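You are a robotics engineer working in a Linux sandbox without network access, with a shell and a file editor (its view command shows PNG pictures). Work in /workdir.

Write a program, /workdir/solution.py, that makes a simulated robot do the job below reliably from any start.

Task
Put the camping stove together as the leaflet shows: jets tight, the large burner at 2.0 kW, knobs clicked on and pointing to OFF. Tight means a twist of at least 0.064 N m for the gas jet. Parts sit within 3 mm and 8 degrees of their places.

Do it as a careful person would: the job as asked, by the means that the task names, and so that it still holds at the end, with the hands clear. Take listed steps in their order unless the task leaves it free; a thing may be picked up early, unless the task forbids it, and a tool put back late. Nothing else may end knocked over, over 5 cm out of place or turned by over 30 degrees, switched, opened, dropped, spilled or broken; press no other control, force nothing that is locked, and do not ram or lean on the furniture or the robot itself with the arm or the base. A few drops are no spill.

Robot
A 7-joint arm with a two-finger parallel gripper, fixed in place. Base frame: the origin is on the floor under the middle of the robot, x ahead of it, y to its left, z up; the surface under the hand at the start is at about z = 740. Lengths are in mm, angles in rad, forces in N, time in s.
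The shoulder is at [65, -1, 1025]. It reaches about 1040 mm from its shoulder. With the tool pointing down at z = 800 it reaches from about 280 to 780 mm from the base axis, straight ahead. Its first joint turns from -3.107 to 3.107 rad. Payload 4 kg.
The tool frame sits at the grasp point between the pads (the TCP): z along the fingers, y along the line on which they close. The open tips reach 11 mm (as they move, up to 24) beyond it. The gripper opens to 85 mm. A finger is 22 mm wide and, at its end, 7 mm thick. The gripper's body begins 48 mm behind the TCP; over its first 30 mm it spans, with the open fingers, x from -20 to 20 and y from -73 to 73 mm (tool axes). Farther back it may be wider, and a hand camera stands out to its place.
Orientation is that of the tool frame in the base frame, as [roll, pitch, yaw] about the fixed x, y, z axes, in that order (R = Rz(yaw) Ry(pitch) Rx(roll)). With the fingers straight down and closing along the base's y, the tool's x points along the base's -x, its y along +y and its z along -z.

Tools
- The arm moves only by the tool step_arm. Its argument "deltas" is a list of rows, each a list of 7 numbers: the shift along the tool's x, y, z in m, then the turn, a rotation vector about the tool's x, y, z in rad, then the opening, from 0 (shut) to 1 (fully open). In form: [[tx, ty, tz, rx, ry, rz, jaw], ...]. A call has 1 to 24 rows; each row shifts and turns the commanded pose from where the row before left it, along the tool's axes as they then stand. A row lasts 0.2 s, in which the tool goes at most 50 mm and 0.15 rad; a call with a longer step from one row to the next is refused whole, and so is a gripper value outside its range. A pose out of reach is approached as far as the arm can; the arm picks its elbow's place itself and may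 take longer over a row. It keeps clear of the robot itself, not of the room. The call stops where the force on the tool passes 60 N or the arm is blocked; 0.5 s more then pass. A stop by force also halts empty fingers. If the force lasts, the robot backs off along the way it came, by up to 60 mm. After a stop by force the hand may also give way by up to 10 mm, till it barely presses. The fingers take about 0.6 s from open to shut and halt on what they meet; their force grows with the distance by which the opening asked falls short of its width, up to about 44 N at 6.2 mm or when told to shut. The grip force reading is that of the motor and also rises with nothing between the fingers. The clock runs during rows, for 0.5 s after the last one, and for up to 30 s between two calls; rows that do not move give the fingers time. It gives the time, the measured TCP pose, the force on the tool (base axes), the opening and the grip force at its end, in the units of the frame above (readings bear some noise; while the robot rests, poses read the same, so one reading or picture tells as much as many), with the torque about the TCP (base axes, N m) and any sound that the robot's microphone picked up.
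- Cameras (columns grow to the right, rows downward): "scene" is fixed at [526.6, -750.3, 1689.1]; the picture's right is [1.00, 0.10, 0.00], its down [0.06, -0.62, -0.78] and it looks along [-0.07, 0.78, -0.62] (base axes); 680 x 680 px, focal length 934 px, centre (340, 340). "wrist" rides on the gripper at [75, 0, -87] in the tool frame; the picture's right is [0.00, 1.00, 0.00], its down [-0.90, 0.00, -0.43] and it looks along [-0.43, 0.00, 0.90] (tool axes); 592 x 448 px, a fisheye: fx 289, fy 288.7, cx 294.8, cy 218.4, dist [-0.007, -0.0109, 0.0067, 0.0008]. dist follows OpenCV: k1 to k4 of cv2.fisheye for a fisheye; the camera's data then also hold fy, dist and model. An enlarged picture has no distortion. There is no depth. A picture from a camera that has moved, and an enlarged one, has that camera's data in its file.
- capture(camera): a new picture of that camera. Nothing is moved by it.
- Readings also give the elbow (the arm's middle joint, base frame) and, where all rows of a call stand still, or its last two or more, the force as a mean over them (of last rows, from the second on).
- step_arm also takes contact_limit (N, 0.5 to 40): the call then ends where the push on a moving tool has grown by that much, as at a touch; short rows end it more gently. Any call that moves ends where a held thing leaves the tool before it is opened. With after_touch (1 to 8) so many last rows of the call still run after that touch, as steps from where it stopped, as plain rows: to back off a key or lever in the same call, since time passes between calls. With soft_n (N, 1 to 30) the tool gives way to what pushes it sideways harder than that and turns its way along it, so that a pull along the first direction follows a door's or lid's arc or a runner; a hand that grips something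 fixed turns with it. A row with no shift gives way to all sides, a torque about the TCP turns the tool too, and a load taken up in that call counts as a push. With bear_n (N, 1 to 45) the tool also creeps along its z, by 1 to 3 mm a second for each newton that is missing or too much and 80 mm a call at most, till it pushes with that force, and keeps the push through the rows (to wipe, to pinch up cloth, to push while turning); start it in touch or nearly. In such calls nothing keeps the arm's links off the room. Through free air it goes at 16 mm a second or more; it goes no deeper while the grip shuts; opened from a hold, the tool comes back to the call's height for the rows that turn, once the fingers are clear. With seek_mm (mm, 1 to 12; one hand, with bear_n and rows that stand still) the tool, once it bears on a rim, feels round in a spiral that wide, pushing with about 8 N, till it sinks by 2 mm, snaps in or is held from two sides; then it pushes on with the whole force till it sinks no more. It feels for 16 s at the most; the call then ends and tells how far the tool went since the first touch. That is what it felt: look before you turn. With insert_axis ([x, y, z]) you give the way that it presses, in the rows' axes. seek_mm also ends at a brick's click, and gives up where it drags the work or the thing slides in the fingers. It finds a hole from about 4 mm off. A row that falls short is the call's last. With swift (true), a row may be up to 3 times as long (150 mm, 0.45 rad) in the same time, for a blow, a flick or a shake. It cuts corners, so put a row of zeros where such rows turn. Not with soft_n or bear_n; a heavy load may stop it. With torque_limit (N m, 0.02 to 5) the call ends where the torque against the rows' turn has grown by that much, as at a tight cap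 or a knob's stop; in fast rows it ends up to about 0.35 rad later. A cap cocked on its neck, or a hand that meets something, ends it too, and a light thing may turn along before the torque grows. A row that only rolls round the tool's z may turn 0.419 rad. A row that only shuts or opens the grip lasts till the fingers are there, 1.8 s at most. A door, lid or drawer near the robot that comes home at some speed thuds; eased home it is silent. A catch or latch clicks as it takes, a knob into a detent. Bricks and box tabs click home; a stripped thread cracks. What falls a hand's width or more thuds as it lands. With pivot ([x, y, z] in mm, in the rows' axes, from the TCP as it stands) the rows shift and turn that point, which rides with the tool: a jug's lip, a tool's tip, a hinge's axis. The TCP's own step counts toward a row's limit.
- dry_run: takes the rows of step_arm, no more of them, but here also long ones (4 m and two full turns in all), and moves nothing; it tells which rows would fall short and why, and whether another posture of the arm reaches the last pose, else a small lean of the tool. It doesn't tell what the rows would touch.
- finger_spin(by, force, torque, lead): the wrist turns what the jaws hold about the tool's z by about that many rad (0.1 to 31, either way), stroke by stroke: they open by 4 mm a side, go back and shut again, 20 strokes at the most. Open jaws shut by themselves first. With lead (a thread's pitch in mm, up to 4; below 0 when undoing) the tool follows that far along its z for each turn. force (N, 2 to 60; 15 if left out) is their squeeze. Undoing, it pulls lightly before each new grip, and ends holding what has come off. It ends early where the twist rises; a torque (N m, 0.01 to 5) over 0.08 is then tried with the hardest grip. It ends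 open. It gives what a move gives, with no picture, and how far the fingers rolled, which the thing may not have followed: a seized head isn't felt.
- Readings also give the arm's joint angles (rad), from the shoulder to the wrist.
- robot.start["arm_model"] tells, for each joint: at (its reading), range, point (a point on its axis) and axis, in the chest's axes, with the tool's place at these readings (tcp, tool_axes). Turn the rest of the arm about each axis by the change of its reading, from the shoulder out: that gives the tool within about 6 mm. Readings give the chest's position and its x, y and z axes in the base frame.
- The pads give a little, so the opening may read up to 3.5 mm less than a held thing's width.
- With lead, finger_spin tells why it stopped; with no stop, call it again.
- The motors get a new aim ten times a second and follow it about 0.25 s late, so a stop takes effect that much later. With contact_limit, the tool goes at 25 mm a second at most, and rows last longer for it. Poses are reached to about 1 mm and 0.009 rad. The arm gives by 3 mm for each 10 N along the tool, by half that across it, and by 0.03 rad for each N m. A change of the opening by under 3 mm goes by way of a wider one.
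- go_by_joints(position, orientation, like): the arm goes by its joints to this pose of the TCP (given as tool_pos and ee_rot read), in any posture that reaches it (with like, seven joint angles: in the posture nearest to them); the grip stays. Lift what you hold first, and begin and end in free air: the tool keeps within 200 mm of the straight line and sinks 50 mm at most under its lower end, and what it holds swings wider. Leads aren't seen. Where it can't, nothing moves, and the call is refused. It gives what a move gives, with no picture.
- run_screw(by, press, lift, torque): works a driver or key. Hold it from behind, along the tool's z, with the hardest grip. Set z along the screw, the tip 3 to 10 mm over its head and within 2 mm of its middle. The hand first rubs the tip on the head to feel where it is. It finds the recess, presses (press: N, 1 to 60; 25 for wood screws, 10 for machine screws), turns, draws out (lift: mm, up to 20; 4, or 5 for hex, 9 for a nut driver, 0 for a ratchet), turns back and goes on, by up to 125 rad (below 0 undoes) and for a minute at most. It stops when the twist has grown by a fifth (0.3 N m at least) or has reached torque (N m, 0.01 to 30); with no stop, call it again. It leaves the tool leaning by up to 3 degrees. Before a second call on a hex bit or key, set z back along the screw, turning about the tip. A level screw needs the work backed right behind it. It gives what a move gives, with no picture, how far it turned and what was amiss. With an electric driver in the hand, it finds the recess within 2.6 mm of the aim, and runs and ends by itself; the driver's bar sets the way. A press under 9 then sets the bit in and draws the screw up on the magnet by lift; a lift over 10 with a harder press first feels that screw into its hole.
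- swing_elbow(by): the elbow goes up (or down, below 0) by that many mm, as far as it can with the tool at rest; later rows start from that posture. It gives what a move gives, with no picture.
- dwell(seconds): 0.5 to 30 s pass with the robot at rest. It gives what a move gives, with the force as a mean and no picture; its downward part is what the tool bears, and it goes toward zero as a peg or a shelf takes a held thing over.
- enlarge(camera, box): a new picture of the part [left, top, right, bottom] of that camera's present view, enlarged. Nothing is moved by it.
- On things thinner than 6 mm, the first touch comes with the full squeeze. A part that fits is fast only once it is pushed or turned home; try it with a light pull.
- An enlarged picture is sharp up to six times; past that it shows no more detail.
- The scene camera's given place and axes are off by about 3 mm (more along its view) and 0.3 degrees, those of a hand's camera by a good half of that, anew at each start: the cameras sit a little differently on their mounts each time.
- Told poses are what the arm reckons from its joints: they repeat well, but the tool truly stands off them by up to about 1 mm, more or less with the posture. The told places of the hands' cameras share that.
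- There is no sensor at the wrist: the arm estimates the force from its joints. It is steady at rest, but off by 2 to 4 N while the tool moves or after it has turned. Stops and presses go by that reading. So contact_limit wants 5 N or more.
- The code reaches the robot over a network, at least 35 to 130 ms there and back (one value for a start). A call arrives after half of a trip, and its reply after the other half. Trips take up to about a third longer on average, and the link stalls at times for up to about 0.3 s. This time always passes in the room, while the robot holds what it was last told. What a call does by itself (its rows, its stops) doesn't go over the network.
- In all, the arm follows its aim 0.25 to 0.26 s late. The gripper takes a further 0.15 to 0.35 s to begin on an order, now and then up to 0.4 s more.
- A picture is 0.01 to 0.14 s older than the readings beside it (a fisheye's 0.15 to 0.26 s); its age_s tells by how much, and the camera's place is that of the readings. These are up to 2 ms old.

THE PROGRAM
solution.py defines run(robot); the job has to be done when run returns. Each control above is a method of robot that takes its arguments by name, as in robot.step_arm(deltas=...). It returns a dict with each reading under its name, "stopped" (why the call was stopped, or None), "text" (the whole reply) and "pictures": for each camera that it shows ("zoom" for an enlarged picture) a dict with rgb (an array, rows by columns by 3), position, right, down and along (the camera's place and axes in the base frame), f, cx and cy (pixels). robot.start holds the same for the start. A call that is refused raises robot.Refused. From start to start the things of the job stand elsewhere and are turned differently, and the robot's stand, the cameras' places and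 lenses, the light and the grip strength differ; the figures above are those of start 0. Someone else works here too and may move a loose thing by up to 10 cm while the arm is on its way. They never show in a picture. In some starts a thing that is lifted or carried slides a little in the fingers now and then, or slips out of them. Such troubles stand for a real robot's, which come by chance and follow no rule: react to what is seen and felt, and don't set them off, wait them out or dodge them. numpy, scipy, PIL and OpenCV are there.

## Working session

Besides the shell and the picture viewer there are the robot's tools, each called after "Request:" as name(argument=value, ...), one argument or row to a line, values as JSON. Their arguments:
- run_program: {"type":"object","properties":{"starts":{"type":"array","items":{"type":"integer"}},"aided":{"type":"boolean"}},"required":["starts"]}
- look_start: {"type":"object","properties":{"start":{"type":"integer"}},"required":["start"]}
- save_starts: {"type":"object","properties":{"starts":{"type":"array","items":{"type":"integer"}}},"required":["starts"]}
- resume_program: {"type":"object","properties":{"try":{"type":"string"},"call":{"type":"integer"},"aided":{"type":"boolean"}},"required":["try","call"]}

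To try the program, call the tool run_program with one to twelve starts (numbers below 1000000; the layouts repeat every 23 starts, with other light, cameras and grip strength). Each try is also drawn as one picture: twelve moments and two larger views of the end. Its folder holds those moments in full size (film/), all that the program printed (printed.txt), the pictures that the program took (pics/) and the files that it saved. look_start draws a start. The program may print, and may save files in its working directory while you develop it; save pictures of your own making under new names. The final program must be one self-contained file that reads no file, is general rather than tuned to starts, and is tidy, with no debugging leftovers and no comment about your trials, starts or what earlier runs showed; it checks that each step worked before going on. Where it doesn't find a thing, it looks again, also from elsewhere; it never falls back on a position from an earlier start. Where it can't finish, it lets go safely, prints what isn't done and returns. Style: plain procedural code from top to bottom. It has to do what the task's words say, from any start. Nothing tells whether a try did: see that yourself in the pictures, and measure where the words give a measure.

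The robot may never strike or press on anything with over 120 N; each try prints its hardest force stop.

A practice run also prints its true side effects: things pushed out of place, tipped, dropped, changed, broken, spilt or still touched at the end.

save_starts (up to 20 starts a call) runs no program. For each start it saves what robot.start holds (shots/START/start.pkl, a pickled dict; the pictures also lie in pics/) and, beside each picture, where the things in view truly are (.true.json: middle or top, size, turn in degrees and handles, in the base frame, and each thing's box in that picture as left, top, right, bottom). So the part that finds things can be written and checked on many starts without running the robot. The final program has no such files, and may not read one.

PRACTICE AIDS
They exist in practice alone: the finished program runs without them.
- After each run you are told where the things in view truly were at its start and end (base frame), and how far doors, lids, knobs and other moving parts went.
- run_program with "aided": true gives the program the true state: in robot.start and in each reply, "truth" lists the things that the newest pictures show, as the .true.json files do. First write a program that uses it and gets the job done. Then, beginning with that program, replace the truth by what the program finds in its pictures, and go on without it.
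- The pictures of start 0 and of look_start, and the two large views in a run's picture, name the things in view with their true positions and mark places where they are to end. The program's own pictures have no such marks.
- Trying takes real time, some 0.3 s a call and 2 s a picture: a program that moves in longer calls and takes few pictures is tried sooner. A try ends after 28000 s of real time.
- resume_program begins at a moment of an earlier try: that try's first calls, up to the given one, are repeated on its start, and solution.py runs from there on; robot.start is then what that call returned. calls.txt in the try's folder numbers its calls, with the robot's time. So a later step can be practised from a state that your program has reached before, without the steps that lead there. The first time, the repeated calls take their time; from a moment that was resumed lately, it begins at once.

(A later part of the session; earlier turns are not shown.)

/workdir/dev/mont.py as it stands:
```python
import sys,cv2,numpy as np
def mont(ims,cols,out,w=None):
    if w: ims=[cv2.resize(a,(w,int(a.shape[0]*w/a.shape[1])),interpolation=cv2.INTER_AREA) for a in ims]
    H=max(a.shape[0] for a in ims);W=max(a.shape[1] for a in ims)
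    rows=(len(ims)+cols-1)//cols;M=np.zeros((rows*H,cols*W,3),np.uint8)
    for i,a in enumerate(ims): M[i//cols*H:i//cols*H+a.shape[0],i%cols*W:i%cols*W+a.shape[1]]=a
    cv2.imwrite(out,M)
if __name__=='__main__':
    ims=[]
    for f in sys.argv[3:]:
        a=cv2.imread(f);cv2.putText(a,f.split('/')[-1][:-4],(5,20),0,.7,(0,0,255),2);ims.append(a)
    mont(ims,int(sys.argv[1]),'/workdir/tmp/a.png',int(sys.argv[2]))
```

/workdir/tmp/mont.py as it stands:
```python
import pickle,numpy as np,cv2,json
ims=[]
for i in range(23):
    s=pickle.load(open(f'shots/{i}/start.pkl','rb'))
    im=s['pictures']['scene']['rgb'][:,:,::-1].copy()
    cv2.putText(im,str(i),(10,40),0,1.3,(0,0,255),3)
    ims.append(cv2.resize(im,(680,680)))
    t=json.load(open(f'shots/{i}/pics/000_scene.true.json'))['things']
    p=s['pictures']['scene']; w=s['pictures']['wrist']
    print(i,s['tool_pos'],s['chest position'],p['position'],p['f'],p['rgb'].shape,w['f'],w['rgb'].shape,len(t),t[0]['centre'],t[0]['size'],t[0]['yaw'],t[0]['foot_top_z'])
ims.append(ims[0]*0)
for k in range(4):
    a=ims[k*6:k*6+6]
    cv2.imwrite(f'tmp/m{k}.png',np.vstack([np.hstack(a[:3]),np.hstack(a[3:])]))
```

```bash
cd /workdir && cat dev/p5_plan.py
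```

```text
# ------------------------------------------------------------------ choosing a grip
# Obstacles are upright posts: x, y, radius, top.

def table_top():
    return state['stove'][2, 3] - DECK


def posts(pose, points, radius):
    return [(x, y, radius, z) for x, y, z in apply(pose, points)]


def part_posts(kind, pose):
    if kind == 'tray':
        return posts(pose, ring(54.5, 7)[:, :3], 1.5) + posts(pose, [(0, 0, PARTS[kind]['height'])], 17.5)
    if kind == 'support':
        along, top = np.linspace(-66, 66, 27), [PARTS[kind]['height']]
        return posts(pose, np.vstack([ring(66, 24)[:, :3], grid(along, [0], top), grid([0], along, top)]), 3)
    return posts(pose, [(0, 0, PARTS[kind]['height'])], PARTS[kind]['radius'])


def stove_posts():
    stove = state['stove']
    deck = grid(np.linspace(BODY[0] + 12, BODY[2] - 12, 25), np.linspace(BODY[1] + 12, BODY[3] - 12, 14), [0])
    found = posts(stove, deck, 14) + posts(stove, [(x, y, 8) for x, y in grommets()], 8.5)
    for y, top, radius in ((IGNITER_Y, IGNITER_TOP, 3.5), (SPINDLE_Y, SPINDLE_TOP, 3), (0, STUD_TOP, 2.5), (0, 6, 12)):
        found += posts(stove, grid((-BURNER_X, BURNER_X), [y], [top]), radius)
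    for kind, _, pose in state['fitted']:
        found += part_posts(kind, stove @ pose)
    return found


def obstacles():
    loose = [(x, y, PARTS[kind]['radius'] + 2, z + PARTS[kind]['height']) for _, kind, (x, y, z) in state['loose']]
    return np.array(stove_posts() + state['leaflet'] + loose)


def part_points(kind):
    """Points, in its own frame, on the ends of the cylinder that covers a part."""
    part = PARTS[kind]
    underside = [ring(radius, 0) for radius in np.arange(part['radius'], 0, -8)]
    return np.vstack(underside + [ring(part['radius'], part['height'])])[::2, :3]


def hand_points(opening):
    """Points, in the tool frame, on the fingers, the gripper's body, the camera and the wrist."""
    sections = finger_sections(opening)
    sections = np.vstack([np.linspace(a, b, 4) for a, b in zip(sections, sections[1:])])
    fingers = [grid((-x, 0, x), (-outer, -inner, inner, outer), [z]) for x, inner, outer, z in sections]
    across = np.linspace(-1, 1, 7)
    return np.vstack(fingers + [grid((-20, 20), 60 * across, [-48]), grid((-62, -45, 62, 85), 22 * across, [-81]),
                                grid((-62, 103), 22 * across, (-105, -130)), grid((-48, 95), 45 * across, (-150, -180)),
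                                grid((-45, 45), (-45, 0, 45), np.arange(-360, -200, 30))])


def gaps_to(points, around):
    """How far each point lies beside and over each of the posts near by."""
    low, high = points.min(0) - 12, points.max(0) + 12
    x, y, radius, _ = around.T
    near = (x + radius > low[0]) & (x - radius < high[0]) & (y + radius > low[1]) & (y - radius < high[1])
    x, y, radius, top = around[near].T
    return np.hypot(points[:, :1] - x, points[:, 1:2] - y) - radius, points[:, 2:] - top


def clearance(points, around):
    """The room between the points and the table and posts; below 0 inside them."""
    beside, over = gaps_to(points, around)
    return min(np.maximum(beside, 2.5 * over).min(initial=12), 4 * (points[:, 2].min() - table_top()))


def grip_pose(kind, heading, lean, aside=0.0):
    """The tool in the frame of the part that it holds, `aside` from the part's axis."""
    part, axes = PARTS[kind], hand_pose((0, 0, 0), heading, lean)
    edge = np.clip(14 * lean, -7, 7)  # leaning pads take the part near their lower corner
    tips = aside * outward(heading) + [0, 0, part['hold'] + (11 - abs(edge)) * abs(np.sin(lean))] + edge * axes[:3, 0]
    return pose_of(tips - tip_reach(part['width']) * axes[:3, 2], axes[:3, :3])


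def ease(tool, points, around, rise):
    """How well the hand gets down to this pose from `rise` over it; -inf if it cannot."""
    spare, (twist, bend, roll) = spare_reach(raised(tool, rise)), np.abs(wrist_joints(tool))
    if spare < 4 or radius_of(wrist_of(tool)) < NEAREST or twist > 1.3 or not 0.3 < bend < 1.95 or twist + roll > 2.8:
        return -np.inf
    room = clearance(apply(tool, points), around)
    return -np.inf if room < 0.8 else -12 / room - 0.06 * max(0, 20 - spare) - 0.12 * roll ** 2 - 2 * twist ** 2


def choose_grip(kind, pose, seat, most_lean):
    """A grip with room and reach at the part and at its seat: the tool's poses at both, or None."""
    part, around = PARTS[kind], obstacles()
    headings = np.radians(np.arange(0, 360, 90 if kind == 'support' else 10))
    keyed = kind in ('tray', 'knob')
    taking, leaving = hand_points(part['width'] + TAKE_GAP), hand_points(part['width'] + LEAVE_GAP)
    best, choice = -np.inf, None
    for lean in sorted(np.arange(-0.24, most_lean, 0.06), key=abs):
        for aside in (-21 - 8 * abs(lean), -38, -54) if kind == 'support' else (0,):
            cost = 5 * abs(lean) + 4 * max(0, -lean) - 0.06 * aside
            if -cost - 1 < best:
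                continue
            grips = [grip_pose(kind, heading, lean, aside) for heading in headings]
            here = np.array([ease(pose @ grip, taking, around, 30) for grip in grips])
            there = np.array([ease(seat @ grip, leaving, around, part['entry'] + 10) for grip in grips])
            i, j = [np.argmax(here + there)] * 2 if keyed else (np.argmax(here), np.argmax(there))
            if here[i] + there[j] - cost > best:
                best, choice = here[i] + there[j] - cost, (pose @ grips[i], seat @ grips[j])
    return choice


def width_across(kind, grip):
    """How wide a part is between the pads; `grip` is its pose in the tool frame."""
    return PARTS[kind]['height' if abs(grip[1, 2]) > 0.7 else 'width']


def lowered_to(place, tool, kind, grip):
    """The tool, shifted so that the part is over the place and either it or a finger is on the table."""
    lowest = apply(tool, np.vstack([hand_points(width_across(kind, grip)), apply(grip, part_points(kind))]))[:, 2].min()
    x, y, _ = apply(tool @ grip, (0, 0, PARTS[kind]['height'] / 2))
    return pose_of(place[:3, 3] - (x, y, lowest)) @ tool


def choose_turn(kind, pose, place):
    """A grip on a fallen part that sets it down at the place as nearly upright as there is room for."""
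    part, around = PARTS[kind], obstacles()
    middle = (0, 0, part['height'] / 2)
    topple = np.arctan2(part['width'], part['height'])  # tilted by less, it falls back on its foot
    tilts, losses = (0, topple - 0.2, topple, np.pi / 2, np.pi - topple, np.pi), (0, 8, 50, 40, 90, 80)
    leans, headings = np.arange(-0.9, 1.15, 0.1), np.radians(np.arange(0, 360, 30))
    points = hand_points(part['width'] + LEAVE_GAP)
    ends = []
    for lean in leans:
        tips = place[:3, 3] + (0, 0, max(1 + 11 * abs(np.sin(lean)), part['radius'] - 6))
        tools = [hand_pose(tips, yaw_of(place) + heading, lean) @ pose_of((0, 0, -24)) for heading in headings]
        ends.append(max(((ease(tool, points, around, 30), tool) for tool in tools), key=lambda end: end[0]))
    best, choice = -np.inf, None
    downhill = np.arctan2(pose[1, 2], pose[0, 2])
    for heading, lean, aside, depth in grid(downhill + headings, leans, (-9, -4, 0, 4, 9), (2, 4, 6)):
        taking = hand_pose(apply(pose, middle), heading, lean)
        if 0.2 < abs(taking[:3, 1] @ pose[:3, 2]) < 0.97:
            continue
        width = width_across(kind, between(taking, pose))
        taking = taking @ pose_of((aside, 0, depth - tip_reach(width)))
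        here = ease(taking, hand_points(width + TAKE_GAP), around, 30) - 0.05 * aside ** 2 + 0.5 * depth
        grip = between(taking, pose)
        for there, leaving in ends:
            score = here + there - np.interp(tilt_of(leaving @ grip), tilts, losses)
            if score > best:
                best, choice = score, (taking, leaving)
    if choice is None or kind == 'support':
        raise Trouble(f'the hand cannot get at the {kind}')
    taking, leaving = choice
    return taking, lowered_to(place, leaving, kind, between(taking, pose))


def low_way(goal):
    """A way for the held part to the goal that stays just over the table and what stands on it."""
    around, margin = obstacles(), 12 + 0.1 * PARTS[state['held']]['radius']
    points = np.vstack([hand_points(state['opening'])[::2], apply(state['grip'], part_points(state['held']))])
    start, end = polar(state['aim'], state['joints'][6]), polar(goal)

    def lifted(pose):
        world = apply(pose, points)
        beside, over = gaps_to(world, around)
        return pose[2, 3] + margin - over[beside < 9].min(initial=world[:, 2].min() - table_top())

    ways = []
    for pull in (0, 50, 100, 150):
        middle = (start + end) / 2
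        middle[0] = max(middle[0] - pull, min(start[0], end[0]) - 60)
        stops = np.vstack([[start], *[divided(a, b, 14, 0.08) for a, b in ((start, middle), (middle, end))]])
        needed = np.array([lifted(from_polar(stop)) for stop in stops])
        apart = np.abs(np.subtract.outer(*[np.arange(len(stops))] * 2))
        stops[:, 2] = (needed - 20 * np.maximum(apart - 1, 0)).max(1)
        ways.append((np.sum(stops[:, 2] - min(start[2], end[2]) + 30) + 2 * pull, stops))
    return [start, *min(ways, key=lambda way: way[0])[1], end]


def carry(goal):
    sweep(low_way(goal), goal, 18)


def free_place(kind):
    """A free place on the table beside the stove, in easy reach and near the hand."""
    stove, (x, y, radius, top) = state['stove'], obstacles().T
    places = apply(stove, grid(np.arange(-450, 460, 10), np.arange(BODY[1] - 40, BODY[3] - 60, 10), [-DECK]))
    gaps = np.hypot(places[:, :1] - x, places[:, 1:2] - y) - radius - PARTS[kind]['radius']
    room, gaps = (gaps - 0.6 * np.minimum(top - table_top(), 70)).min(1), gaps.min(1)
    spare = np.array([spare_reach(hand_pose(place + (0, 0, 100), 0)) for place in places])
    way = np.linalg.norm(places - state['tool'][:3, 3], axis=1)
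    best = np.argmax(np.minimum(room, 40) + 0.3 * np.minimum(spare, 30) - 0.02 * way - 1000 * (gaps < 10))
    if gaps[best] < 10:
        raise Trouble(f'there is no free place for the {kind}')
    return upright(*places[best], bearing(places[best]))


def seat_of(kind, side):
    """Where a part belongs, in the stove's frame."""
    return upright(side * BURNER_X, SPINDLE_Y if kind == 'knob' else 0, PARTS[kind]['seat'],
                   np.pi / 4 if kind == 'support' else np.pi / 2)
```

```bash
cd /workdir && cat dev/p6_measure.py
```

```text
# ------------------------------------------------------------------ measuring

def find_stove():
    """Spot the stove in the scene picture, else with the hand camera from several places."""
    pictures = [look_at_scene()]
    for angle in (None, 0.8, 0.0, -0.8, 1.6):
        if angle is not None:
            travel(hand_pose(state['shoulder'] + 400 * outward(angle) + (0, 0, 40), angle, 0.45))
            pictures = [look_around(), look_at_scene()]
        for picture in pictures:
            pose = spot_stove(picture)
            if pose is not None:
                state['stove'] = pose
                return
    raise DeadEnd('the stove was not found')


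def calibrate():
    """Fit the stove's pose and the hand camera's mount together, to views from all sides."""
    edges, pictures, pairs, spread = stove_edges(), [], [], (10, 10, 2, 0, 0, 0.02)
    for x, y, z, roll, lean in ((0, -30, 130, 1.9, 0), (-40, -50, 90, 0.9, 0.2), (0, -60, 100, 0, 0.55),
                                (40, -50, 90, -0.9, -0.1), (0, -30, 110, -1.9, 0)):
        position = apply(state['stove'], (x, y, z))
        travel(within_reach(hand_pose(position, bearing(position) + roll, lean), 10))
        picture = look(apply(state['stove'], (x, -20, 0)), 125)
        pose, quality = fit([picture], edges, state['stove'], spread)
        if quality > 0.45:
            pictures.append(picture)
            pairs.append(match_edges(picture, edges, pose, 0.4)[0])
            state['stove'], spread = upright(*pose[:2, 3], TABLE + DECK, yaw_of(pose)), (4, 4, 2, 0, 0, 0.01)
    if len(pictures) < 3:
        raise Trouble('the stove could not be measured')

    def unpack(values):
        values = values * (2, 2, 2, 0.004, 0.004, 0.004, 8, 8, 1, 0.05)
        return pose_of(values[:3], turned(values[3:6])) @ state['mount'], state['stove'] @ upright(*values[6:])

    def residuals(values):
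        mount, stove = unpack(values)
        for picture in pictures:
            picture['camera'] = picture['tool'] @ mount
        return np.concatenate([misfit(*each, stove) for each in zip(pictures, pairs)] + [values / 2] * 32)

    state['mount'], state['stove'] = unpack(least_squares(residuals, np.zeros(10), loss='soft_l1').x)


def survey(places=(-390, -130, 130, 390), y=-90):
    """Look over the table from these places along the stove, and note what lies there."""
    stove, pictures = state['stove'], []
    for x in sorted(places, reverse=bool(between(stove, state['tool'])[0, 3] > 0)):
        pose = hand_pose((0, 0, 0), yaw_of(stove) + (np.pi if x < 0 else 0), 0.2)
        pose[:3, 3] = apply(stove, (x, y, 330)) - apply(pose, state['mount'][:3, 3])
        travel(within_reach(pose, 20))
        pictures.append(look_around())
        note_parts(pictures[-1], floor_plan(stove @ upright(x, -50, 0), 330, 360, CELL))
    return pictures


def fit_part(picture, kind, guess, spread):
    """The pose of a part that is about at the guess, or None if the picture does not show it there."""
    is_standing = tilt_of(guess) < 1.2
    turn = 0 if is_standing and key_edges(kind) is None else 0.04
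    edges = part_edges(kind) if is_standing else body_edges(kind)
    pose, quality = fit([picture], edges, guess, (*spread, turn), pose_of(guess[:3, 3]))
    return pose if quality > 0.45 else None


def measure_part(kind, guess, spread):
    return fit_part(look_at_part(kind, guess), kind, guess, spread)


def find_standing(kind, side):
    """Measure a part of this kind that stands on the table; None if there is none."""
    surveys = [((-500, -260, -10, 260, 500), -170), ((-390, -130, 130, 390), -30)]
    for _ in range(14):
        known = [entry for entry in state['loose'] if entry[1] == kind]
        if not known:
            if not surveys:
                break
            survey(*surveys.pop(0))
            continue
        position = max(known, key=lambda entry: min(entry[0], 0.7) + side * entry[2] @ state['stove'][:3, 0] / 1e4)[2]
        forget_part(position)
        view_from_above(position, 190 + PARTS[kind]['height'])
        note_parts(look_around(), floor_plan(pose_of(position), 240, 240, CELL))
        near = [there for _, other, there in state['loose'] if other == kind and np.linalg.norm(there - position) < 25]
        guess = upright(*(near + [position])[0][:2], table_top())
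        picture = look_at_part(kind, guess)
        guess, _ = fit([picture], round_edges(kind), guess, (2, 2, 0.5, 0, 0, 0))
        pose = fit_part(picture, kind, best_yaw(picture, kind, guess), (0.7, 0.7, 0.5, 0, 0))
        if pose is not None:
            return pose
        state['loose'] = [entry for entry in state['loose'] if not any(entry[2] is there for there in near)]
        state['clues'] += [(kind, there) for there in near]
    return None


def resting_poses(kind, point):
    """Ways in which a part may have come to rest round a point: pairs of an attitude and its positions."""
    cell, half = 2.0, SEARCH + 110
    ground = np.full((int(2 * half / cell),) * 2, table_top(), np.float32)
    for x, y, radius, top in sorted(stove_posts(), key=lambda post: post[3]):
        middle = np.rint(((x, y) - point[:2] + half) / cell).astype(int)
        cv2.circle(ground, middle.tolist(), int(max(radius, 5) / cell), float(top), -1)
    step, steepest = (np.pi / 24, 1.2) if kind in ('tray', 'support') else (np.pi / 12, 3.2)
    places = grid(*[np.arange(-SEARCH, SEARCH + 1, 3)] * 2, [0]) + (*point[:2], 0)
    for tilt in np.arange(0, steepest, step):
        for heading in np.linspace(0, 2 * np.pi, max(1, round(2 * np.pi * np.sin(tilt) / step)), endpoint=False):
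            attitude = pose_of((0, 0, 0), turned(tilt * outward(heading))) @ upright(0, 0, -PARTS[kind]['height'] / 2)
            hull = apply(attitude, part_points(kind))
            under = sample(ground, (places[:, None, :2] + hull[:, :2] - point[:2] + half) / cell)
            high, low = (under - hull[:, 2]).max(1), np.percentile(under, 25, axis=1) - hull[:, 2].min()
            yield attitude, np.vstack([np.c_[places[:, :2], high - sunk][high - sunk > low - 2] for sunk in range(0, 56, 5)])


def likely_poses(pictures, kind, point):
    """The resting poses that agree best with the pictures, no two of them alike."""
    edges, scored, likely = body_edges(kind), [], []
    fields = [blurred_field(picture, pose_of(point), 1.5) for picture in pictures]
    for attitude, positions in resting_poses(kind, point):
        score = np.zeros(len(positions))
        for picture, field in zip(pictures, fields):
            shown, _, _, directions = visible_edges(dict(picture, free=picture['free'] | 1), edges, pose_of(point) @ attitude)
            some = np.linspace(0, len(shown) - 1, min(len(shown), 45)).astype(int)
            score += agreement(picture, field, positions[:, None] + apply(attitude, edges[shown[some], :3]), directions[some])
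            kept = np.argsort(-score)[:len(score) // 6]
            score, positions = score[kept], positions[kept]
        scored += [(value, pose_of(position) @ attitude) for value, position in zip(score, positions[:30])]
    for _, pose in sorted(scored, key=lambda entry: -entry[0]):
        if len(likely) < 12 and all(np.linalg.norm((pose - other)[:3, 2:] * (12, 1)) > 9 for other in likely):
            likely.append(pose)
    return likely


def fit_fallen(pictures, kind, point):
    """The pose, in whatever attitude, of a part that the pictures show near the point; or None."""
    for picture in pictures:
        find_edges(picture)
    part, edges, best, found = PARTS[kind], body_edges(kind), 0, None
    taken = [(state['stove'] @ pose)[:3, 3] for other, _, pose in state['fitted'] if other == kind]
    tip = min(0.1, 3 / part['radius'])
    for guess in likely_poses(pictures, kind, point):
        pose, _ = fit(pictures, edges, guess, (1.5, 1.5, 2, tip, tip, 0), guess @ upright(0, 0, part['height'] / 2))
        shares = [fit([picture], edges, pose, (0.4, 0.4, 0.4, 0, 0, 0))[1] for picture in pictures]
        evidence = (np.array(shares) - 0.55) @ [len(visible_edges(picture, edges, pose)[0]) for picture in pictures]
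        if evidence > best and all(np.linalg.norm(pose[:3, 3] - there) > part['height'] + 4 for there in taken):
            best, found = evidence, best_yaw(pictures[int(np.argmax(shares))], kind, pose)
    if kind == 'tube' and found is not None and found[2, 2] < 0:  # both of its ends are alike
        found = found @ pose_of((0, 0, part['height']), turned([np.pi, 0, 0]))
    return found


def find_fallen(kind, place):
    point = np.array([*place[:2], table_top() + DECK * over_stove(place) + 10])
    return fit_fallen(look_from_three_sides(point, SEARCH + PARTS[kind]['radius'] + 10), kind, point)


def note_place(kind, position, is_standing):
    """Remember where the part in work is, in case that the step has to be tried again."""
    state['last'] = np.array([*position[:2], TABLE]), is_standing
    state['clues'].insert(0, (kind, state['last'][0]))


def search_widely(kind):
    """Look for a fallen part wherever one of its kind has been, and round the last of these places."""
    clues, searched = [place for other, place in state['clues'] if other == kind], []
    shifts = sorted(grid(*[1.8 * SEARCH * np.arange(-2, 3)] * 2, [0]), key=np.linalg.norm)
    for place in clues + [clue + shift for clue in clues[:1] for shift in shifts]:
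        is_new = all(np.linalg.norm(place - other) > SEARCH / 2 for other in searched)
        if is_new and is_on_table(place) and between(state['stove'], pose_of(place))[1, 3] < BODY[3]:
            searched.append(place)
            pose = find_fallen(kind, place)
            if pose is not None:
                return pose
    raise DeadEnd(f'no loose {kind} was found')


def locate(kind, side):
    """The pose of a loose part of this kind."""
    pose = None
    if state['last']:
        (place, is_standing), state['last'] = state['last'], None
        if is_standing:
            state['loose'].append((1.0, kind, place))
        else:
            pose = find_fallen(kind, place)
    pose = find_standing(kind, side) if pose is None else pose
    pose = search_widely(kind) if pose is None else pose
    forget_part(apply(pose, (0, 0, PARTS[kind]['height'] / 2)))
    return pose


def measure_stove(point=(0, -20, 0), radius=170, spread=1.5):
    """Measure the stove anew round this point of it, past the part in the fingers."""
    picture = look(apply(state['stove'], point), radius)
    if state['held'] not in (None, 'support'):
        blank_out(picture, apply(state['tool'] @ state['grip'], part_points(state['held'])))
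    pose, quality = fit([picture], stove_edges(), state['stove'], (spread, spread, 0.5, 0, 0, spread / 500),
                        state['stove'] @ upright(*point))
    if quality > 0.3:
        state['stove'] = pose
    return quality > 0.3


def check_stove():
    """Make sure that the stove stands where it is thought to, and find it again if not."""
    for spread in (3, 10, 10):
        view_from_above(apply(state['stove'], (0, -30, 0)), 240)
        if measure_stove(spread=spread):
            return
        find_stove()
    raise DeadEnd('the stove could not be measured')


def measure_grip():
    """Measure how the part sits in the fingers now: it may have slid or tipped between the pads."""
    kind, tool = state['held'], state['tool']
    guess = tool @ state['grip']
    picture, frame = look_at_part(kind, guess), pose_of(apply(tool, (0, 0, 15)), tool[:3, :3])
    twist = 0 if key_edges(kind) is None else 0.01
    pose, quality = fit([picture], part_edges(kind), guess, (0.4, 0.4, 0.3, 0.005, 0.01, twist), frame)
    slid, better = fit([picture], part_edges(kind), guess, (3, 0.5, 3, 0.01, 0.1, 3 * twist), frame)
    if better > quality + 0.07:
        pose, quality = slid, better
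    if quality < 0.35 or tilt_of(between(guess, pose)) > 0.2:
        raise Trouble(f'the {kind} does not sit well in the fingers')
    state['grip'] = between(tool, pose)
```

```bash
cd /workdir && cat dev/p7_job.py; cat dev/build.sh; cat dev/ed.py
```

```text
# ------------------------------------------------------------------ handling a part

def sink_to(goal, step):
    """Feel down to the goal, and on after a touch that gives way. Gives the height that is left."""
    left = np.inf
    while True:
        touched = feel_to(goal, 7, step)
        before, left = left, state['tool'][2, 3] - goal[2, 3]
        if not touched or left < 2.5 or before - left < 1:
            return left


def backed_off(tool, kind, pose, gap):
    """The tool, drawn up along its pads till the finger tips are this far over the part."""
    tips = apply(tool, hand_points(width_across(kind, between(tool, pose))))[:, 2].min()
    up = (0, 0, 1) - tool[2, 1] * tool[:3, 1]
    return pose_of((apply(pose, part_points(kind))[:, 2].max() - tips + gap) * up) @ tool


def pick(kind, pose, tool):
    """Take the part that is at this pose, with the tool at that one."""
    grip = between(tool, pose)
    state['jaw'] = width_across(kind, grip) + TAKE_GAP
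    travel(within_reach(backed_off(tool, kind, pose, 14)))
    pose = measure_part(kind, pose, (1.5, 1.5, 0.7, 0, 0))
    if pose is None:
        raise Trouble(f'the {kind} is no longer where it was seen')
    tool = pose @ np.linalg.inv(grip)
    go_straight(within_reach(backed_off(tool, kind, pose, 8)))
    if sink_to(tool, 4) > 2:
        raise Trouble(f'the fingers met something beside the {kind}')
    set_jaw(0)
    if abs(state['opening'] - width_across(kind, grip)) > 3:
        set_jaw(width_across(kind, grip) + TAKE_GAP)
        raise Trouble(f'the fingers missed the {kind}')
    gripped = measure_part(kind, pose, (1, 1, 0.3, 0.005, 0.005))
    state.update(held=kind, width=state['opening'], grip=between(state['tool'], pose if gripped is None else gripped))
    if feel_to(raised(state['aim'], 12), 12, 4):
        release()
        raise Trouble(f'the {kind} is stuck')


def release():
    kind, state['held'] = state['held'], None
    set_jaw(state['width'] + LEAVE_GAP)
    go_straight(within_reach(backed_off(state['aim'], kind, state['aim'] @ state['grip'], 22)), 12)


def put_down(tool):
    """Bring the held part over the place that this pose gives it, and let go when it touches the table."""
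    carry(within_reach(raised(tool, 15)))
    room = apply(tool, hand_points(state['width']))[:, 2].min() - table_top()
    sink_to(raised(tool, 0.5 - min(room, 25)), 2.5)
    release()


def tool_for(place, planned):
    """The tool's pose that brings the held part to this place, headed about as planned."""
    turn = wrap(yaw_of(planned) - yaw_of(place @ np.linalg.inv(state['grip'])))
    if state['held'] in PERIOD:
        turn = PERIOD[state['held']] * round(turn / PERIOD[state['held']])
    return place @ upright(0, 0, 0, turn) @ np.linalg.inv(state['grip'])


def put_on(kind, side, planned):
    """Carry the held part over its seat, measure both, and slide it on. Gives the tool's pose at the seat."""
    part, seat = PARTS[kind], seat_of(kind, side)
    below = [pose for _, at, pose in state['fitted'] if at == side]
    if kind.endswith(('crown', 'cap')):
        seat[:2, 3] += 0.6 * (below[-1][:2, 3] - seat[:2, 3])
    for attempt, miss in enumerate(((0, 0), (0, 0), (1.2, 0), (-1.2, 0), (0, 1.2), (0, -1.2))):
        hover = raised(tool_for(state['stove'] @ seat, planned), part['entry'] + 22)
        hover[:3, 3] -= 14 * outward(yaw_of(hover))
        (go_straight if attempt else carry)(within_reach(hover))
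        measure_grip()
        if not (measure_stove(seat[:3, 3] * (1, 1, 0), part['view']) or measure_stove()):
            raise Trouble('the stove is not where it was')
        goal = tool_for(pose_of(apply(upright(0, 0, 0, yaw_of(planned)), (*miss, 0))) @ state['stove'] @ seat, planned)
        go_straight(raised(goal, part['entry'] + 7), 10)
        if sink_to(raised(goal, -1.5), 1.8) < part['entry'] - 1.5:
            return goal
        go_straight(raised(state['aim'], 8), 4)
    raise Trouble(f'the {kind} does not go on')


def tighten_jet(side):
    """Take the jet anew, as straight from above as the arm reaches, and screw it down."""
    centre = (state['stove'] @ seat_of('jet', side))[:3, 3]
    for lean in np.arange(0, 0.3, 0.01):
        tool = pose_of(centre + (0, 0, 3)) @ grip_pose('jet', bearing(centre), lean)
        if spare_reach(tool) > 4:
            break
    go_straight(within_reach(raised(tool, 16)))
    if sink_to(tool, 3) > 2:
        raise Trouble('the fingers do not get round the jet')
    for _ in range(4):
        reply = read(state['robot'].finger_spin(by=26, torque=TWIST, lead=PITCH))
        is_tight = 'torque asked' in (reply['stopped'] or '')
        if is_tight:
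            break
    state['jaw'] = state['opening']
    go_straight(within_reach(raised(state['aim'], 32)), 12)
    go_straight(within_reach(raised(tool, 32)))
    if not is_tight:
        raise Trouble('the jet does not get tight')


def press_knob(goal):
    down = state['aim'][:3, :3].T @ (0, 0, -1)
    for force in (12, 12, 18, 26):
        if not state['has_snapped']:
            rest(8, bear_n=force, insert_axis=down.tolist())
    if not state['has_snapped'] and state['tool'][2, 3] > goal[2, 3] + 1:
        raise Trouble('the knob does not click on')


def is_seated(kind, side, pose):
    if pose is None:
        return False
    error = between(state['stove'] @ seat_of(kind, side), pose)
    turns = 2 * np.pi / PERIOD.get(kind, np.inf)
    is_aligned = abs(wrap(turns * yaw_of(error))) <= turns * ANGLE_TOLERANCE
    return np.linalg.norm(error[:3, 3]) < PLACE_TOLERANCE and tilt_of(error) < ANGLE_TOLERANCE and is_aligned


def pose_on_seat(kind, side):
    """The measured pose of a part that sits right, else None. In doubt it looks from more sides."""
    seat = state['stove'] @ seat_of(kind, side)
    pose = measure_part(kind, seat, (1, 1, 1.5, 0.02, 0.02))
    if not is_seated(kind, side, pose):
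        check_stove()
        pose = find_fallen(kind, seat[:3, 3])
    return pose if is_seated(kind, side, pose) else None


# ------------------------------------------------------------------ the job

def move_part(kind, side):
    """Bring a part to its seat, or else to a place that allows a better grip. Tells whether it is fitted."""
    pose = locate(kind, side)
    note_place(kind, pose[:3, 3], is_standing=tilt_of(pose) < 0.06 and pose[2, 3] < table_top() + 4)
    place = None
    grips = choose_grip(kind, pose, state['stove'] @ seat_of(kind, side), 0.25 if kind in ('jet', 'knob') else 0.7)
    if grips is None:
        place = free_place(kind)
        grips = choose_grip(kind, pose, place, 1.1) or choose_turn(kind, pose, place)
    pick(kind, pose, grips[0])
    if place is not None:
        put_down(grips[1])
        note_place(kind, place[:3, 3], is_standing=tilt_of(grips[1] @ state['grip']) < 0.06)
        return False
    state['has_snapped'] = False
    goal = put_on(kind, side, grips[1])
    if kind == 'knob':
        press_knob(goal)
    note_place(kind, (goal @ state['grip'])[:3, 3], is_standing=False)
    release()
    if kind == 'jet':
        tighten_jet(side)
    pose = pose_on_seat(kind, side)
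    if pose is None:
        raise Trouble(f'the {kind} does not sit right')
    state['fitted'].append((kind, side, between(state['stove'], pose)))
    state['last'] = None
    return True


def let_go():
    """After a mishap: set down what is still in the fingers, and note where the part must be."""
    kind, state['held'] = state['held'], None
    if kind is None:
        return
    rest(3)
    place = state['tool'] @ state['grip']
    if state['opening'] > 1.5:
        state.update(held=kind, width=state['opening'])
        if feel_to(raised(state['aim'], 15), 12, 4):
            release()
        else:
            place, (roll, lean) = free_place(kind), polar(state['aim'])[3:]
            put_down(lowered_to(place, hand_pose((0, 0, 0), yaw_of(place) + roll, lean), kind, state['grip']))
    note_place(kind, place[:3, 3], is_standing=False)


def install(kind, side):
    for attempt in range(9):
        try:
            let_go()
            untwist()
            if attempt:
                check_stove()
            if move_part(kind, side):
                return
        except (Trouble, state['robot'].Refused) as trouble:
            print(f'Trying again: {trouble}.')
    raise DeadEnd(f'the {kind} could not be fitted')


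def look_over_the_table():
    """Find the stove, calibrate the hand camera on it, and note the parts and the leaflet."""
    for _ in range(3):
        try:
            untwist()
            find_stove()
            calibrate()
            note_leaflet(survey())
            state['clues'] = [(kind, position) for _, kind, position in state['loose']]
            return
        except Trouble as trouble:
            print(f'Trying again: {trouble}.')
    raise DeadEnd('the table could not be looked over')


def check_all():
    """Look at the uppermost parts once more; those that have left their seats no longer count as fitted."""
    check_stove()
    for kind, side, _ in list(state['fitted']):
        if kind.endswith(('cap', 'support', 'knob')):
            view_from_above((state['stove'] @ seat_of(kind, side))[:3, 3], 200)
            state['fitted'] = [entry for entry in state['fitted'] if entry[:2] != (kind, side)]
            pose = pose_on_seat(kind, side)
            if pose is not None:
                state['fitted'].append((kind, side, between(state['stove'], pose)))


def withdraw():
    """Let go of anything that is held, and take the hand up and away."""
    for _ in range(3):
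        try:
            let_go()
            angle = bearing(state['tool'][:3, 3])
            travel(hand_pose(state['shoulder'] + 400 * outward(angle), angle))
            return
        except (Trouble, state['robot'].Refused) as trouble:
            print(f'The hand is not clear yet: {trouble}.')


def run(robot):
    begin(robot)
    try:
        look_over_the_table()
        for kind, side in STEPS:
            install(kind, side)
        check_all()
    except (DeadEnd, Trouble, robot.Refused) as reason:
        print(f'Stopped: {reason}.')
    withdraw()
    fitted = [entry[:2] for entry in state['fitted']]
    missing = [f"{'left' if side == LEFT else 'right'} {kind}" for kind, side in STEPS if (kind, side) not in fitted]
    print('Not done: ' + ', '.join(missing) + '.' if missing else 'The stove is assembled.')
#!/bin/sh
# usage: build.sh [drop probability] [seed]
cd /workdir; (cat dev/p[0-9]_*.py dev/logwrap.py; echo "_DROP=${1:-0};_SEED=${2:-0}") > solution.py; python3 -m pyflakes solution.py 2>/dev/null | grep -v "redefinition"; python3 -c "import solution"
def sub(f,a,b):
    s=open(f).read(); assert s.count(a)==1,(f,a,s.count(a)); open(f,'w').write(s.replace(a,b))
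def cut(f,a,b,new):
    s=open(f).read(); i=s.index(a); j=s.index(b,i) if b else len(s); open(f,'w').write(s[:i]+new+s[j:])
import glob
P={int(f[5]):f for f in glob.glob('dev/p[0-9]_*.py')}
```

```bash
cd /workdir && cat dev/logwrap.py dev/dbg.py dev/sum.py; cat tmp/c6.py; ls runs; nproc; df -h . | tail -1
```

```text
# ---- development logging
import pickle as _pk, time as _tm, sys as _sys, builtins as _bi
_LOG=[];_OUT=open('dev.txt','w');_DEV=dict(drop=[],rng=None,j=np.zeros(7),elbow=9999)
def _p(*a): _bi.print(*a,file=_OUT,flush=True)
def print(*a): _p('SAY',*a);_bi.print(*a)
_hp=hand_picture
def hand_picture(raw,tool,opening):
    p=_hp(raw,tool,opening);p['n']=len(_LOG)
    _LOG.append(dict(raw={k:(cv2.imencode('.png',v)[1] if k=='rgb' else v) for k,v in raw.items()},tool=tool,opening=opening,tag=state.get('tag'),mount=state['mount'],fits=[],stove=state.get('stove'),fitted=list(state['fitted']),loose=list(state['loose']),leaflet=state['leaflet'],truth=state.get('truth')))
    return p
def _d(T): return 'None' if T is None else '%.2f %.2f %.2f yaw %.1f tilt %.1f'%(*T[:3,3],np.degrees(yaw_of(T)),np.degrees(tilt_of(T)))
_fit=fit
def fit(pictures,edges,guess,spread,frame=None):
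    T,q=_fit(pictures,edges,guess,spread,frame);f=_sys._getframe(1)
    while f.f_code.co_name in ('fit_part','measure_part','<listcomp>'): f=f.f_back
    who=f.f_code.co_name
    if who=='fit_fallen': return T,q
    if 'n' in pictures[-1]:
        _LOG[pictures[-1]['n']]['fits'].append(dict(pics=[p['n'] for p in pictures],free=[np.packbits(p['free']) for p in pictures],edges=edges,guess=guess,spread=spread,frame=frame,T=T,q=q,who=who))
    _p('      fit',who,[p.get('n') for p in pictures],_d(T),'d',np.round(T[:3,3]-guess[:3,3],1),'q %.2f'%q)
    return T,q
_read=read
_STD={'text','clock','tool_pos','ee_rot','wrist_force','ft_torque','opening','gripper_force','joint angles','elbow',"joints allow a turn about the tool's z of",'chest position','chest axes','truth','pictures','mean force'}
def read(r):
    x=[l[:150] for l in r['text'].split('\n') if l.split(':')[0] not in _STD]
    x=[l.split(': the force on the tool changed')[0] for l in x]
    if x: _p('      t',r['clock'],r['tool_pos'],'F',r['wrist_force'],'o',r['opening'],x)
    _DEV['j']=np.maximum(_DEV['j'],np.abs(r['joint angles']));_DEV['elbow']=min(_DEV['elbow'],r['elbow'][2]);_DEV['clock']=r['clock']
    return _read(r)
def _wrap(name,after=None,before=None):
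    f=globals()[name]
    def g(*a,**k):
        if before: before(*a,**k)
        r=f(*a,**k)
        if after: after(r,*a,**k)
        return r
    globals()[name]=g
def _inst(kind,side):
    _p('==',kind,side);_DEV['j']=np.zeros(7);_DEV['elbow']=9999
    _DEV['drop']=[1] if _DEV['rng'].random()<_DROP else []
_wrap('install',before=_inst,after=lambda r,*a:_p('   joints',_DEV['j'].round(1),_DEV['elbow'],_DEV['clock']))
def _plan(r,kind,*a): _p('   PLAN',None if r is None else [(polar(t)[3:].round(2).tolist(),wrist_joints(t).round(1).tolist()) for t in r],'direct' if len(a)==3 and a[2]<1 else 'OTHER')
_wrap('choose_grip',_plan);_wrap('choose_turn',_plan)
_wrap('sink_to',lambda r,g,s:s<2 and _p('   height %.1f'%(r-1.5),((g-state['tool'])@state['grip'])[:2,3].round(1)))
def _seated(r,kind,side):
    e=None if r is None else between(state['stove']@seat_of(kind,side),r)
    _p('   SEATED' if _sys._getframe(2).f_code.co_name=='move_part' else '   FINAL',kind,side,'[9 9 9]' if r is None else '%s tilt %.1f yaw %.1f'%(e[:3,3].round(2),np.degrees(tilt_of(e)),np.degrees(yaw_of(e))))
_wrap('pose_on_seat',_seated)
def _fallen(r,pics,kind,point):
    c=point if r is None else apply(r,(0,0,PARTS[kind]['height']/2))
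    t={(o['name'],tuple(o['centre']),o['tilt']) for p in pics for o in _LOG[p['n']]['truth'] or [] if kind.split()[-1] in o['name']}
    t=sorted(t,key=lambda o:np.linalg.norm(c-o[1]))
    _LOG[pics[-1]['n']]['fallen']=dict(pics=[p['n'] for p in pics],kind=kind,point=point,T=r,truth=t)
    _p('FALLEN',pics[-1]['n'],None if r is None else (c.round().tolist(),round(np.degrees(tilt_of(r)))),'at',apply(np.linalg.inv(state['stove']),c).round().tolist(),'true',[o[1:] for o in t[:1 if r is not None else 2]])
_wrap('fit_fallen',_fallen)
_wrap('look_over_the_table',lambda r:_p('[(',[(round(float(s),2),k,p[:2].round().tolist()) for s,k,p in state['loose']],len(state['leaflet'])))
_go=go
def go(poses):
    if _DEV['drop'] and state['held'] and _sys._getframe(2).f_code.co_name=='carry':
        _DEV['drop'].pop();rng=_DEV['rng'];kind=state['held']
        z=np.array([p[2,3] for p in poses]);w=0.15+(z>z[0]+15);n=rng.choice(len(z),p=w/w.sum())
        follow(poses[:n+1])
        if z[n]>z[0]+15 and kind not in ('tray','support') and rng.random()<0.6:
            tip=state['aim']@pose_of((0,0,20))@pose_of((0,0,0),turned([0,rng.uniform(.2,.6),0]))@pose_of((0,0,-20))
            follow(straight(state['aim'],raised(tip,15),10))
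        state['held']=None;set_jaw(state['width']+8);_p('DROP',between(state['stove'],state['tool']@state['grip'])[:3,3].round())
        follow(straight(state['aim'],within_reach(raised(state['aim'],30)),10));set_jaw(0);state['held']=kind
        raise Trouble('test drop')
    _go(poses)
class _Robot:
    def __init__(s,r): s.r=r;s.start=r.start;s.Refused=r.Refused
    def __getattr__(s,n):
        def f(**k):
            try: r=getattr(s.r,n)(**k)
            except s.Refused as e: _p('REFUSED',n,e);raise
            if n=='go_by_joints': _p('untwist',state['joints'],r['joint angles'])
            if n in ('enlarge','capture'): state['truth']=r.get('truth')
            return r
        return f
_run=run
def run(robot):
    t=_tm.time();_DEV['rng']=np.random.default_rng(int(robot.start['pictures']['scene']['rgb'].sum())+_SEED)
    try: _run(_Robot(robot))
    finally:
        _pk.dump(_LOG,open('log.pkl','wb'));_p('real time',round(_tm.time()-t))
import sys,pickle,time,glob,json,os
sys.path.insert(0,'/workdir/dev')
from mont import mont
for f in sorted(glob.glob('/workdir/dev/p[0-9]_*.py')): exec(compile(open(f).read(),f,'exec'))
np.set_printoptions(suppress=True,precision=2,linewidth=170)
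state.update(fitted=[],mount=np.eye(4))
def draw(pic,edges,pose,label=''):
    im=pic['rgb'][:,:,::-1].copy();im=(255*(im/255)**.7).astype(np.uint8);im[pic['free']==0,0]=120
    sh,px,_,_=visible_edges(pic,edges,pose);find_edges(pic)
    (P,F,N),_=match_edges(pic,edges,pose,.3)
    for u,v in px: cv2.circle(im,(int(round(u)),int(round(v))),2,(0,0,255),-1)
    if len(P):
        for u,v in project(pic,apply(pose,P)): cv2.circle(im,(int(round(u)),int(round(v))),2,(0,255,0),-1)
    cv2.putText(im,label,(5,25),0,.9,(255,255,0),2)
    return im
def desc(T): return '%s yaw %.1f tilt %.1f'%(T[:3,3],np.degrees(yaw_of(T)),np.degrees(tilt_of(T)))
def load(run): return pickle.load(open(glob.glob(f'/workdir/runs/{run:03d}_*/log.pkl')[0],'rb'))
def getpic(l,mount=None):
    state['mount']=l['mount'] if mount is None else mount
    return hand_picture(dict(l['raw'],rgb=cv2.imdecode(l['raw']['rgb'],1)),l['tool'],l['opening'])
def kind_of(n): k=n.replace('burner ','');return k if k in PARTS else k.split()[-1]
def shot(i):
    s=pickle.load(open(f'shots/{i}/start.pkl','rb'));t=json.load(open(f'shots/{i}/pics/000_scene.true.json'))['things']
    for o in json.load(open(f'shots/{i}/pics/000_wrist.true.json'))['things']:
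        if not any(o['centre']==u['centre'] for u in t): t.append(o)
    tool=pose_of(s['tool_pos'],Rotation.from_euler('xyz',s['ee_rot']).as_matrix());state['mount']=between(tool,with_camera(s['pictures']['wrist'])['camera'])
    p=hand_picture(s['pictures']['wrist'],tool,85)
    st=upright(*t[0]['centre'][:2],794,np.radians(t[0]['yaw']))@upright(0,16,0)
    return s,with_camera(s['pictures']['scene']),p,st,[(kind_of(o['name']),np.array([*o['centre'][:2],740.]),np.radians(o['yaw'])) for o in t[1:] if kind_of(o['name']) in PARTS]
def LL(r,s): return pickle.load(open(f'/workdir/runs/{r:03d}_start{s}/log.pkl','rb'))
import os,sys,glob,re
for a in sys.argv[1:]:
  lo,hi=(a.split('-')*2)[:2] if '-' in a else (a,a)
  for n in range(int(lo),int(hi)+1):
    for d in glob.glob(f'/workdir/runs/{n:03d}_*'):
        try: L=[l.strip() for l in open(d+'/dev.txt') if l.strip()]
        except FileNotFoundError: continue
        cur='';out=[];seated=0;worst=0;tw=sn=0
        for l in L:
            if l.startswith('=='): cur=l[3:];nh=0
            elif l.startswith(('SEATED','FINAL')):
                seated+=l[0]=='S';v=[float(x) for x in re.search(r'\[(.*)\]',l).group(1).split()];e=sum(x*x for x in v)**.5;worst=max(worst,e)
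                if e>2: out.append(l)
            elif l.startswith('fit'):
                q=float(l.split()[-1])
                if q<(.4 if 'measure_stove' in l else .6): out.append(f'{cur}: '+re.sub(r'\] .* d ','] d ',l,count=1))
            elif l.startswith('height'):
                nh+=1;h=float(l.split()[1])
                if nh>1 or h>(10 if 'knob' in cur else 4 if 'jet' in cur else 1.5): out.append(f'{cur}: {l}')
            elif l.startswith('PLAN'):
                if 'OTHER' in l: out.append(f'{cur}: {l}')
            elif l.startswith('t '):
                tw+='twist at the wrist rose to the torque' in l;sn+='heard: snap' in l
                if not re.search(r"\['stopped in row \d+'\]|strokes: \d+'\]|rose to the torque asked for'\]|\['heard: snap'\]",l): out.append(f'{cur}: {l[:260]}')
            elif not re.match(r'joints|\[\(|real time|SAY Trying again: test drop|SAY The stove is',l): out.append(f'{cur}: {l[:260]}')
        print(d.split('/')[-1],'seated',seated,'worst %.1f'%worst,'tight',tw,'snap',sn,L[-1][:30] if L else '')
        for o in out[:int(os.environ.get('N',14))]: print('    ',o)
exec(open('dev/dbg.py').read())
from itertools import groupby
for s in (0,3,17):
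    Ls=[l for l in LL(15,s) if l['tag'] and l['raw'].get('model')!='fisheye']
    for key,g in groupby(Ls,lambda l:l['tag'][:2]):
        g=list(g);kind,want,pose=g[0]['tag'];state['stove']=g[0]['stove']
        pics=[getpic(l) for l in g];h=PARTS[kind]['height'];t=time.time()
        T=fit_fallen(pics,kind,np.array([*pose[:2,3]+(17,-22),750]))
        print(key,None if T is None else (apply(T,(0,0,h/2)),round(np.degrees(tilt_of(T))),round(T[:3,2]@pose[:3,2],2)),'%.0fs'%(time.time()-t))
002_start1
004_start0
005_start0
006_start0
007_start0
008_start0
009_start7
010_start0
011_start11
011_start12
011_start15
011_start2
011_start3
011_start7
012_start1
012_start10
012_start11
012_start13
012_start14
012_start16
012_start17
012_start4
012_start5
012_start6
012_start8
012_start9
013_start8
014_start16
015_start0
015_start17
015_start3
015_start8
016_start11
016_start14
016_start16
016_start21
016_start8
016_start9
2
/dev/vda        252G  4.5G   77G   6% /
```

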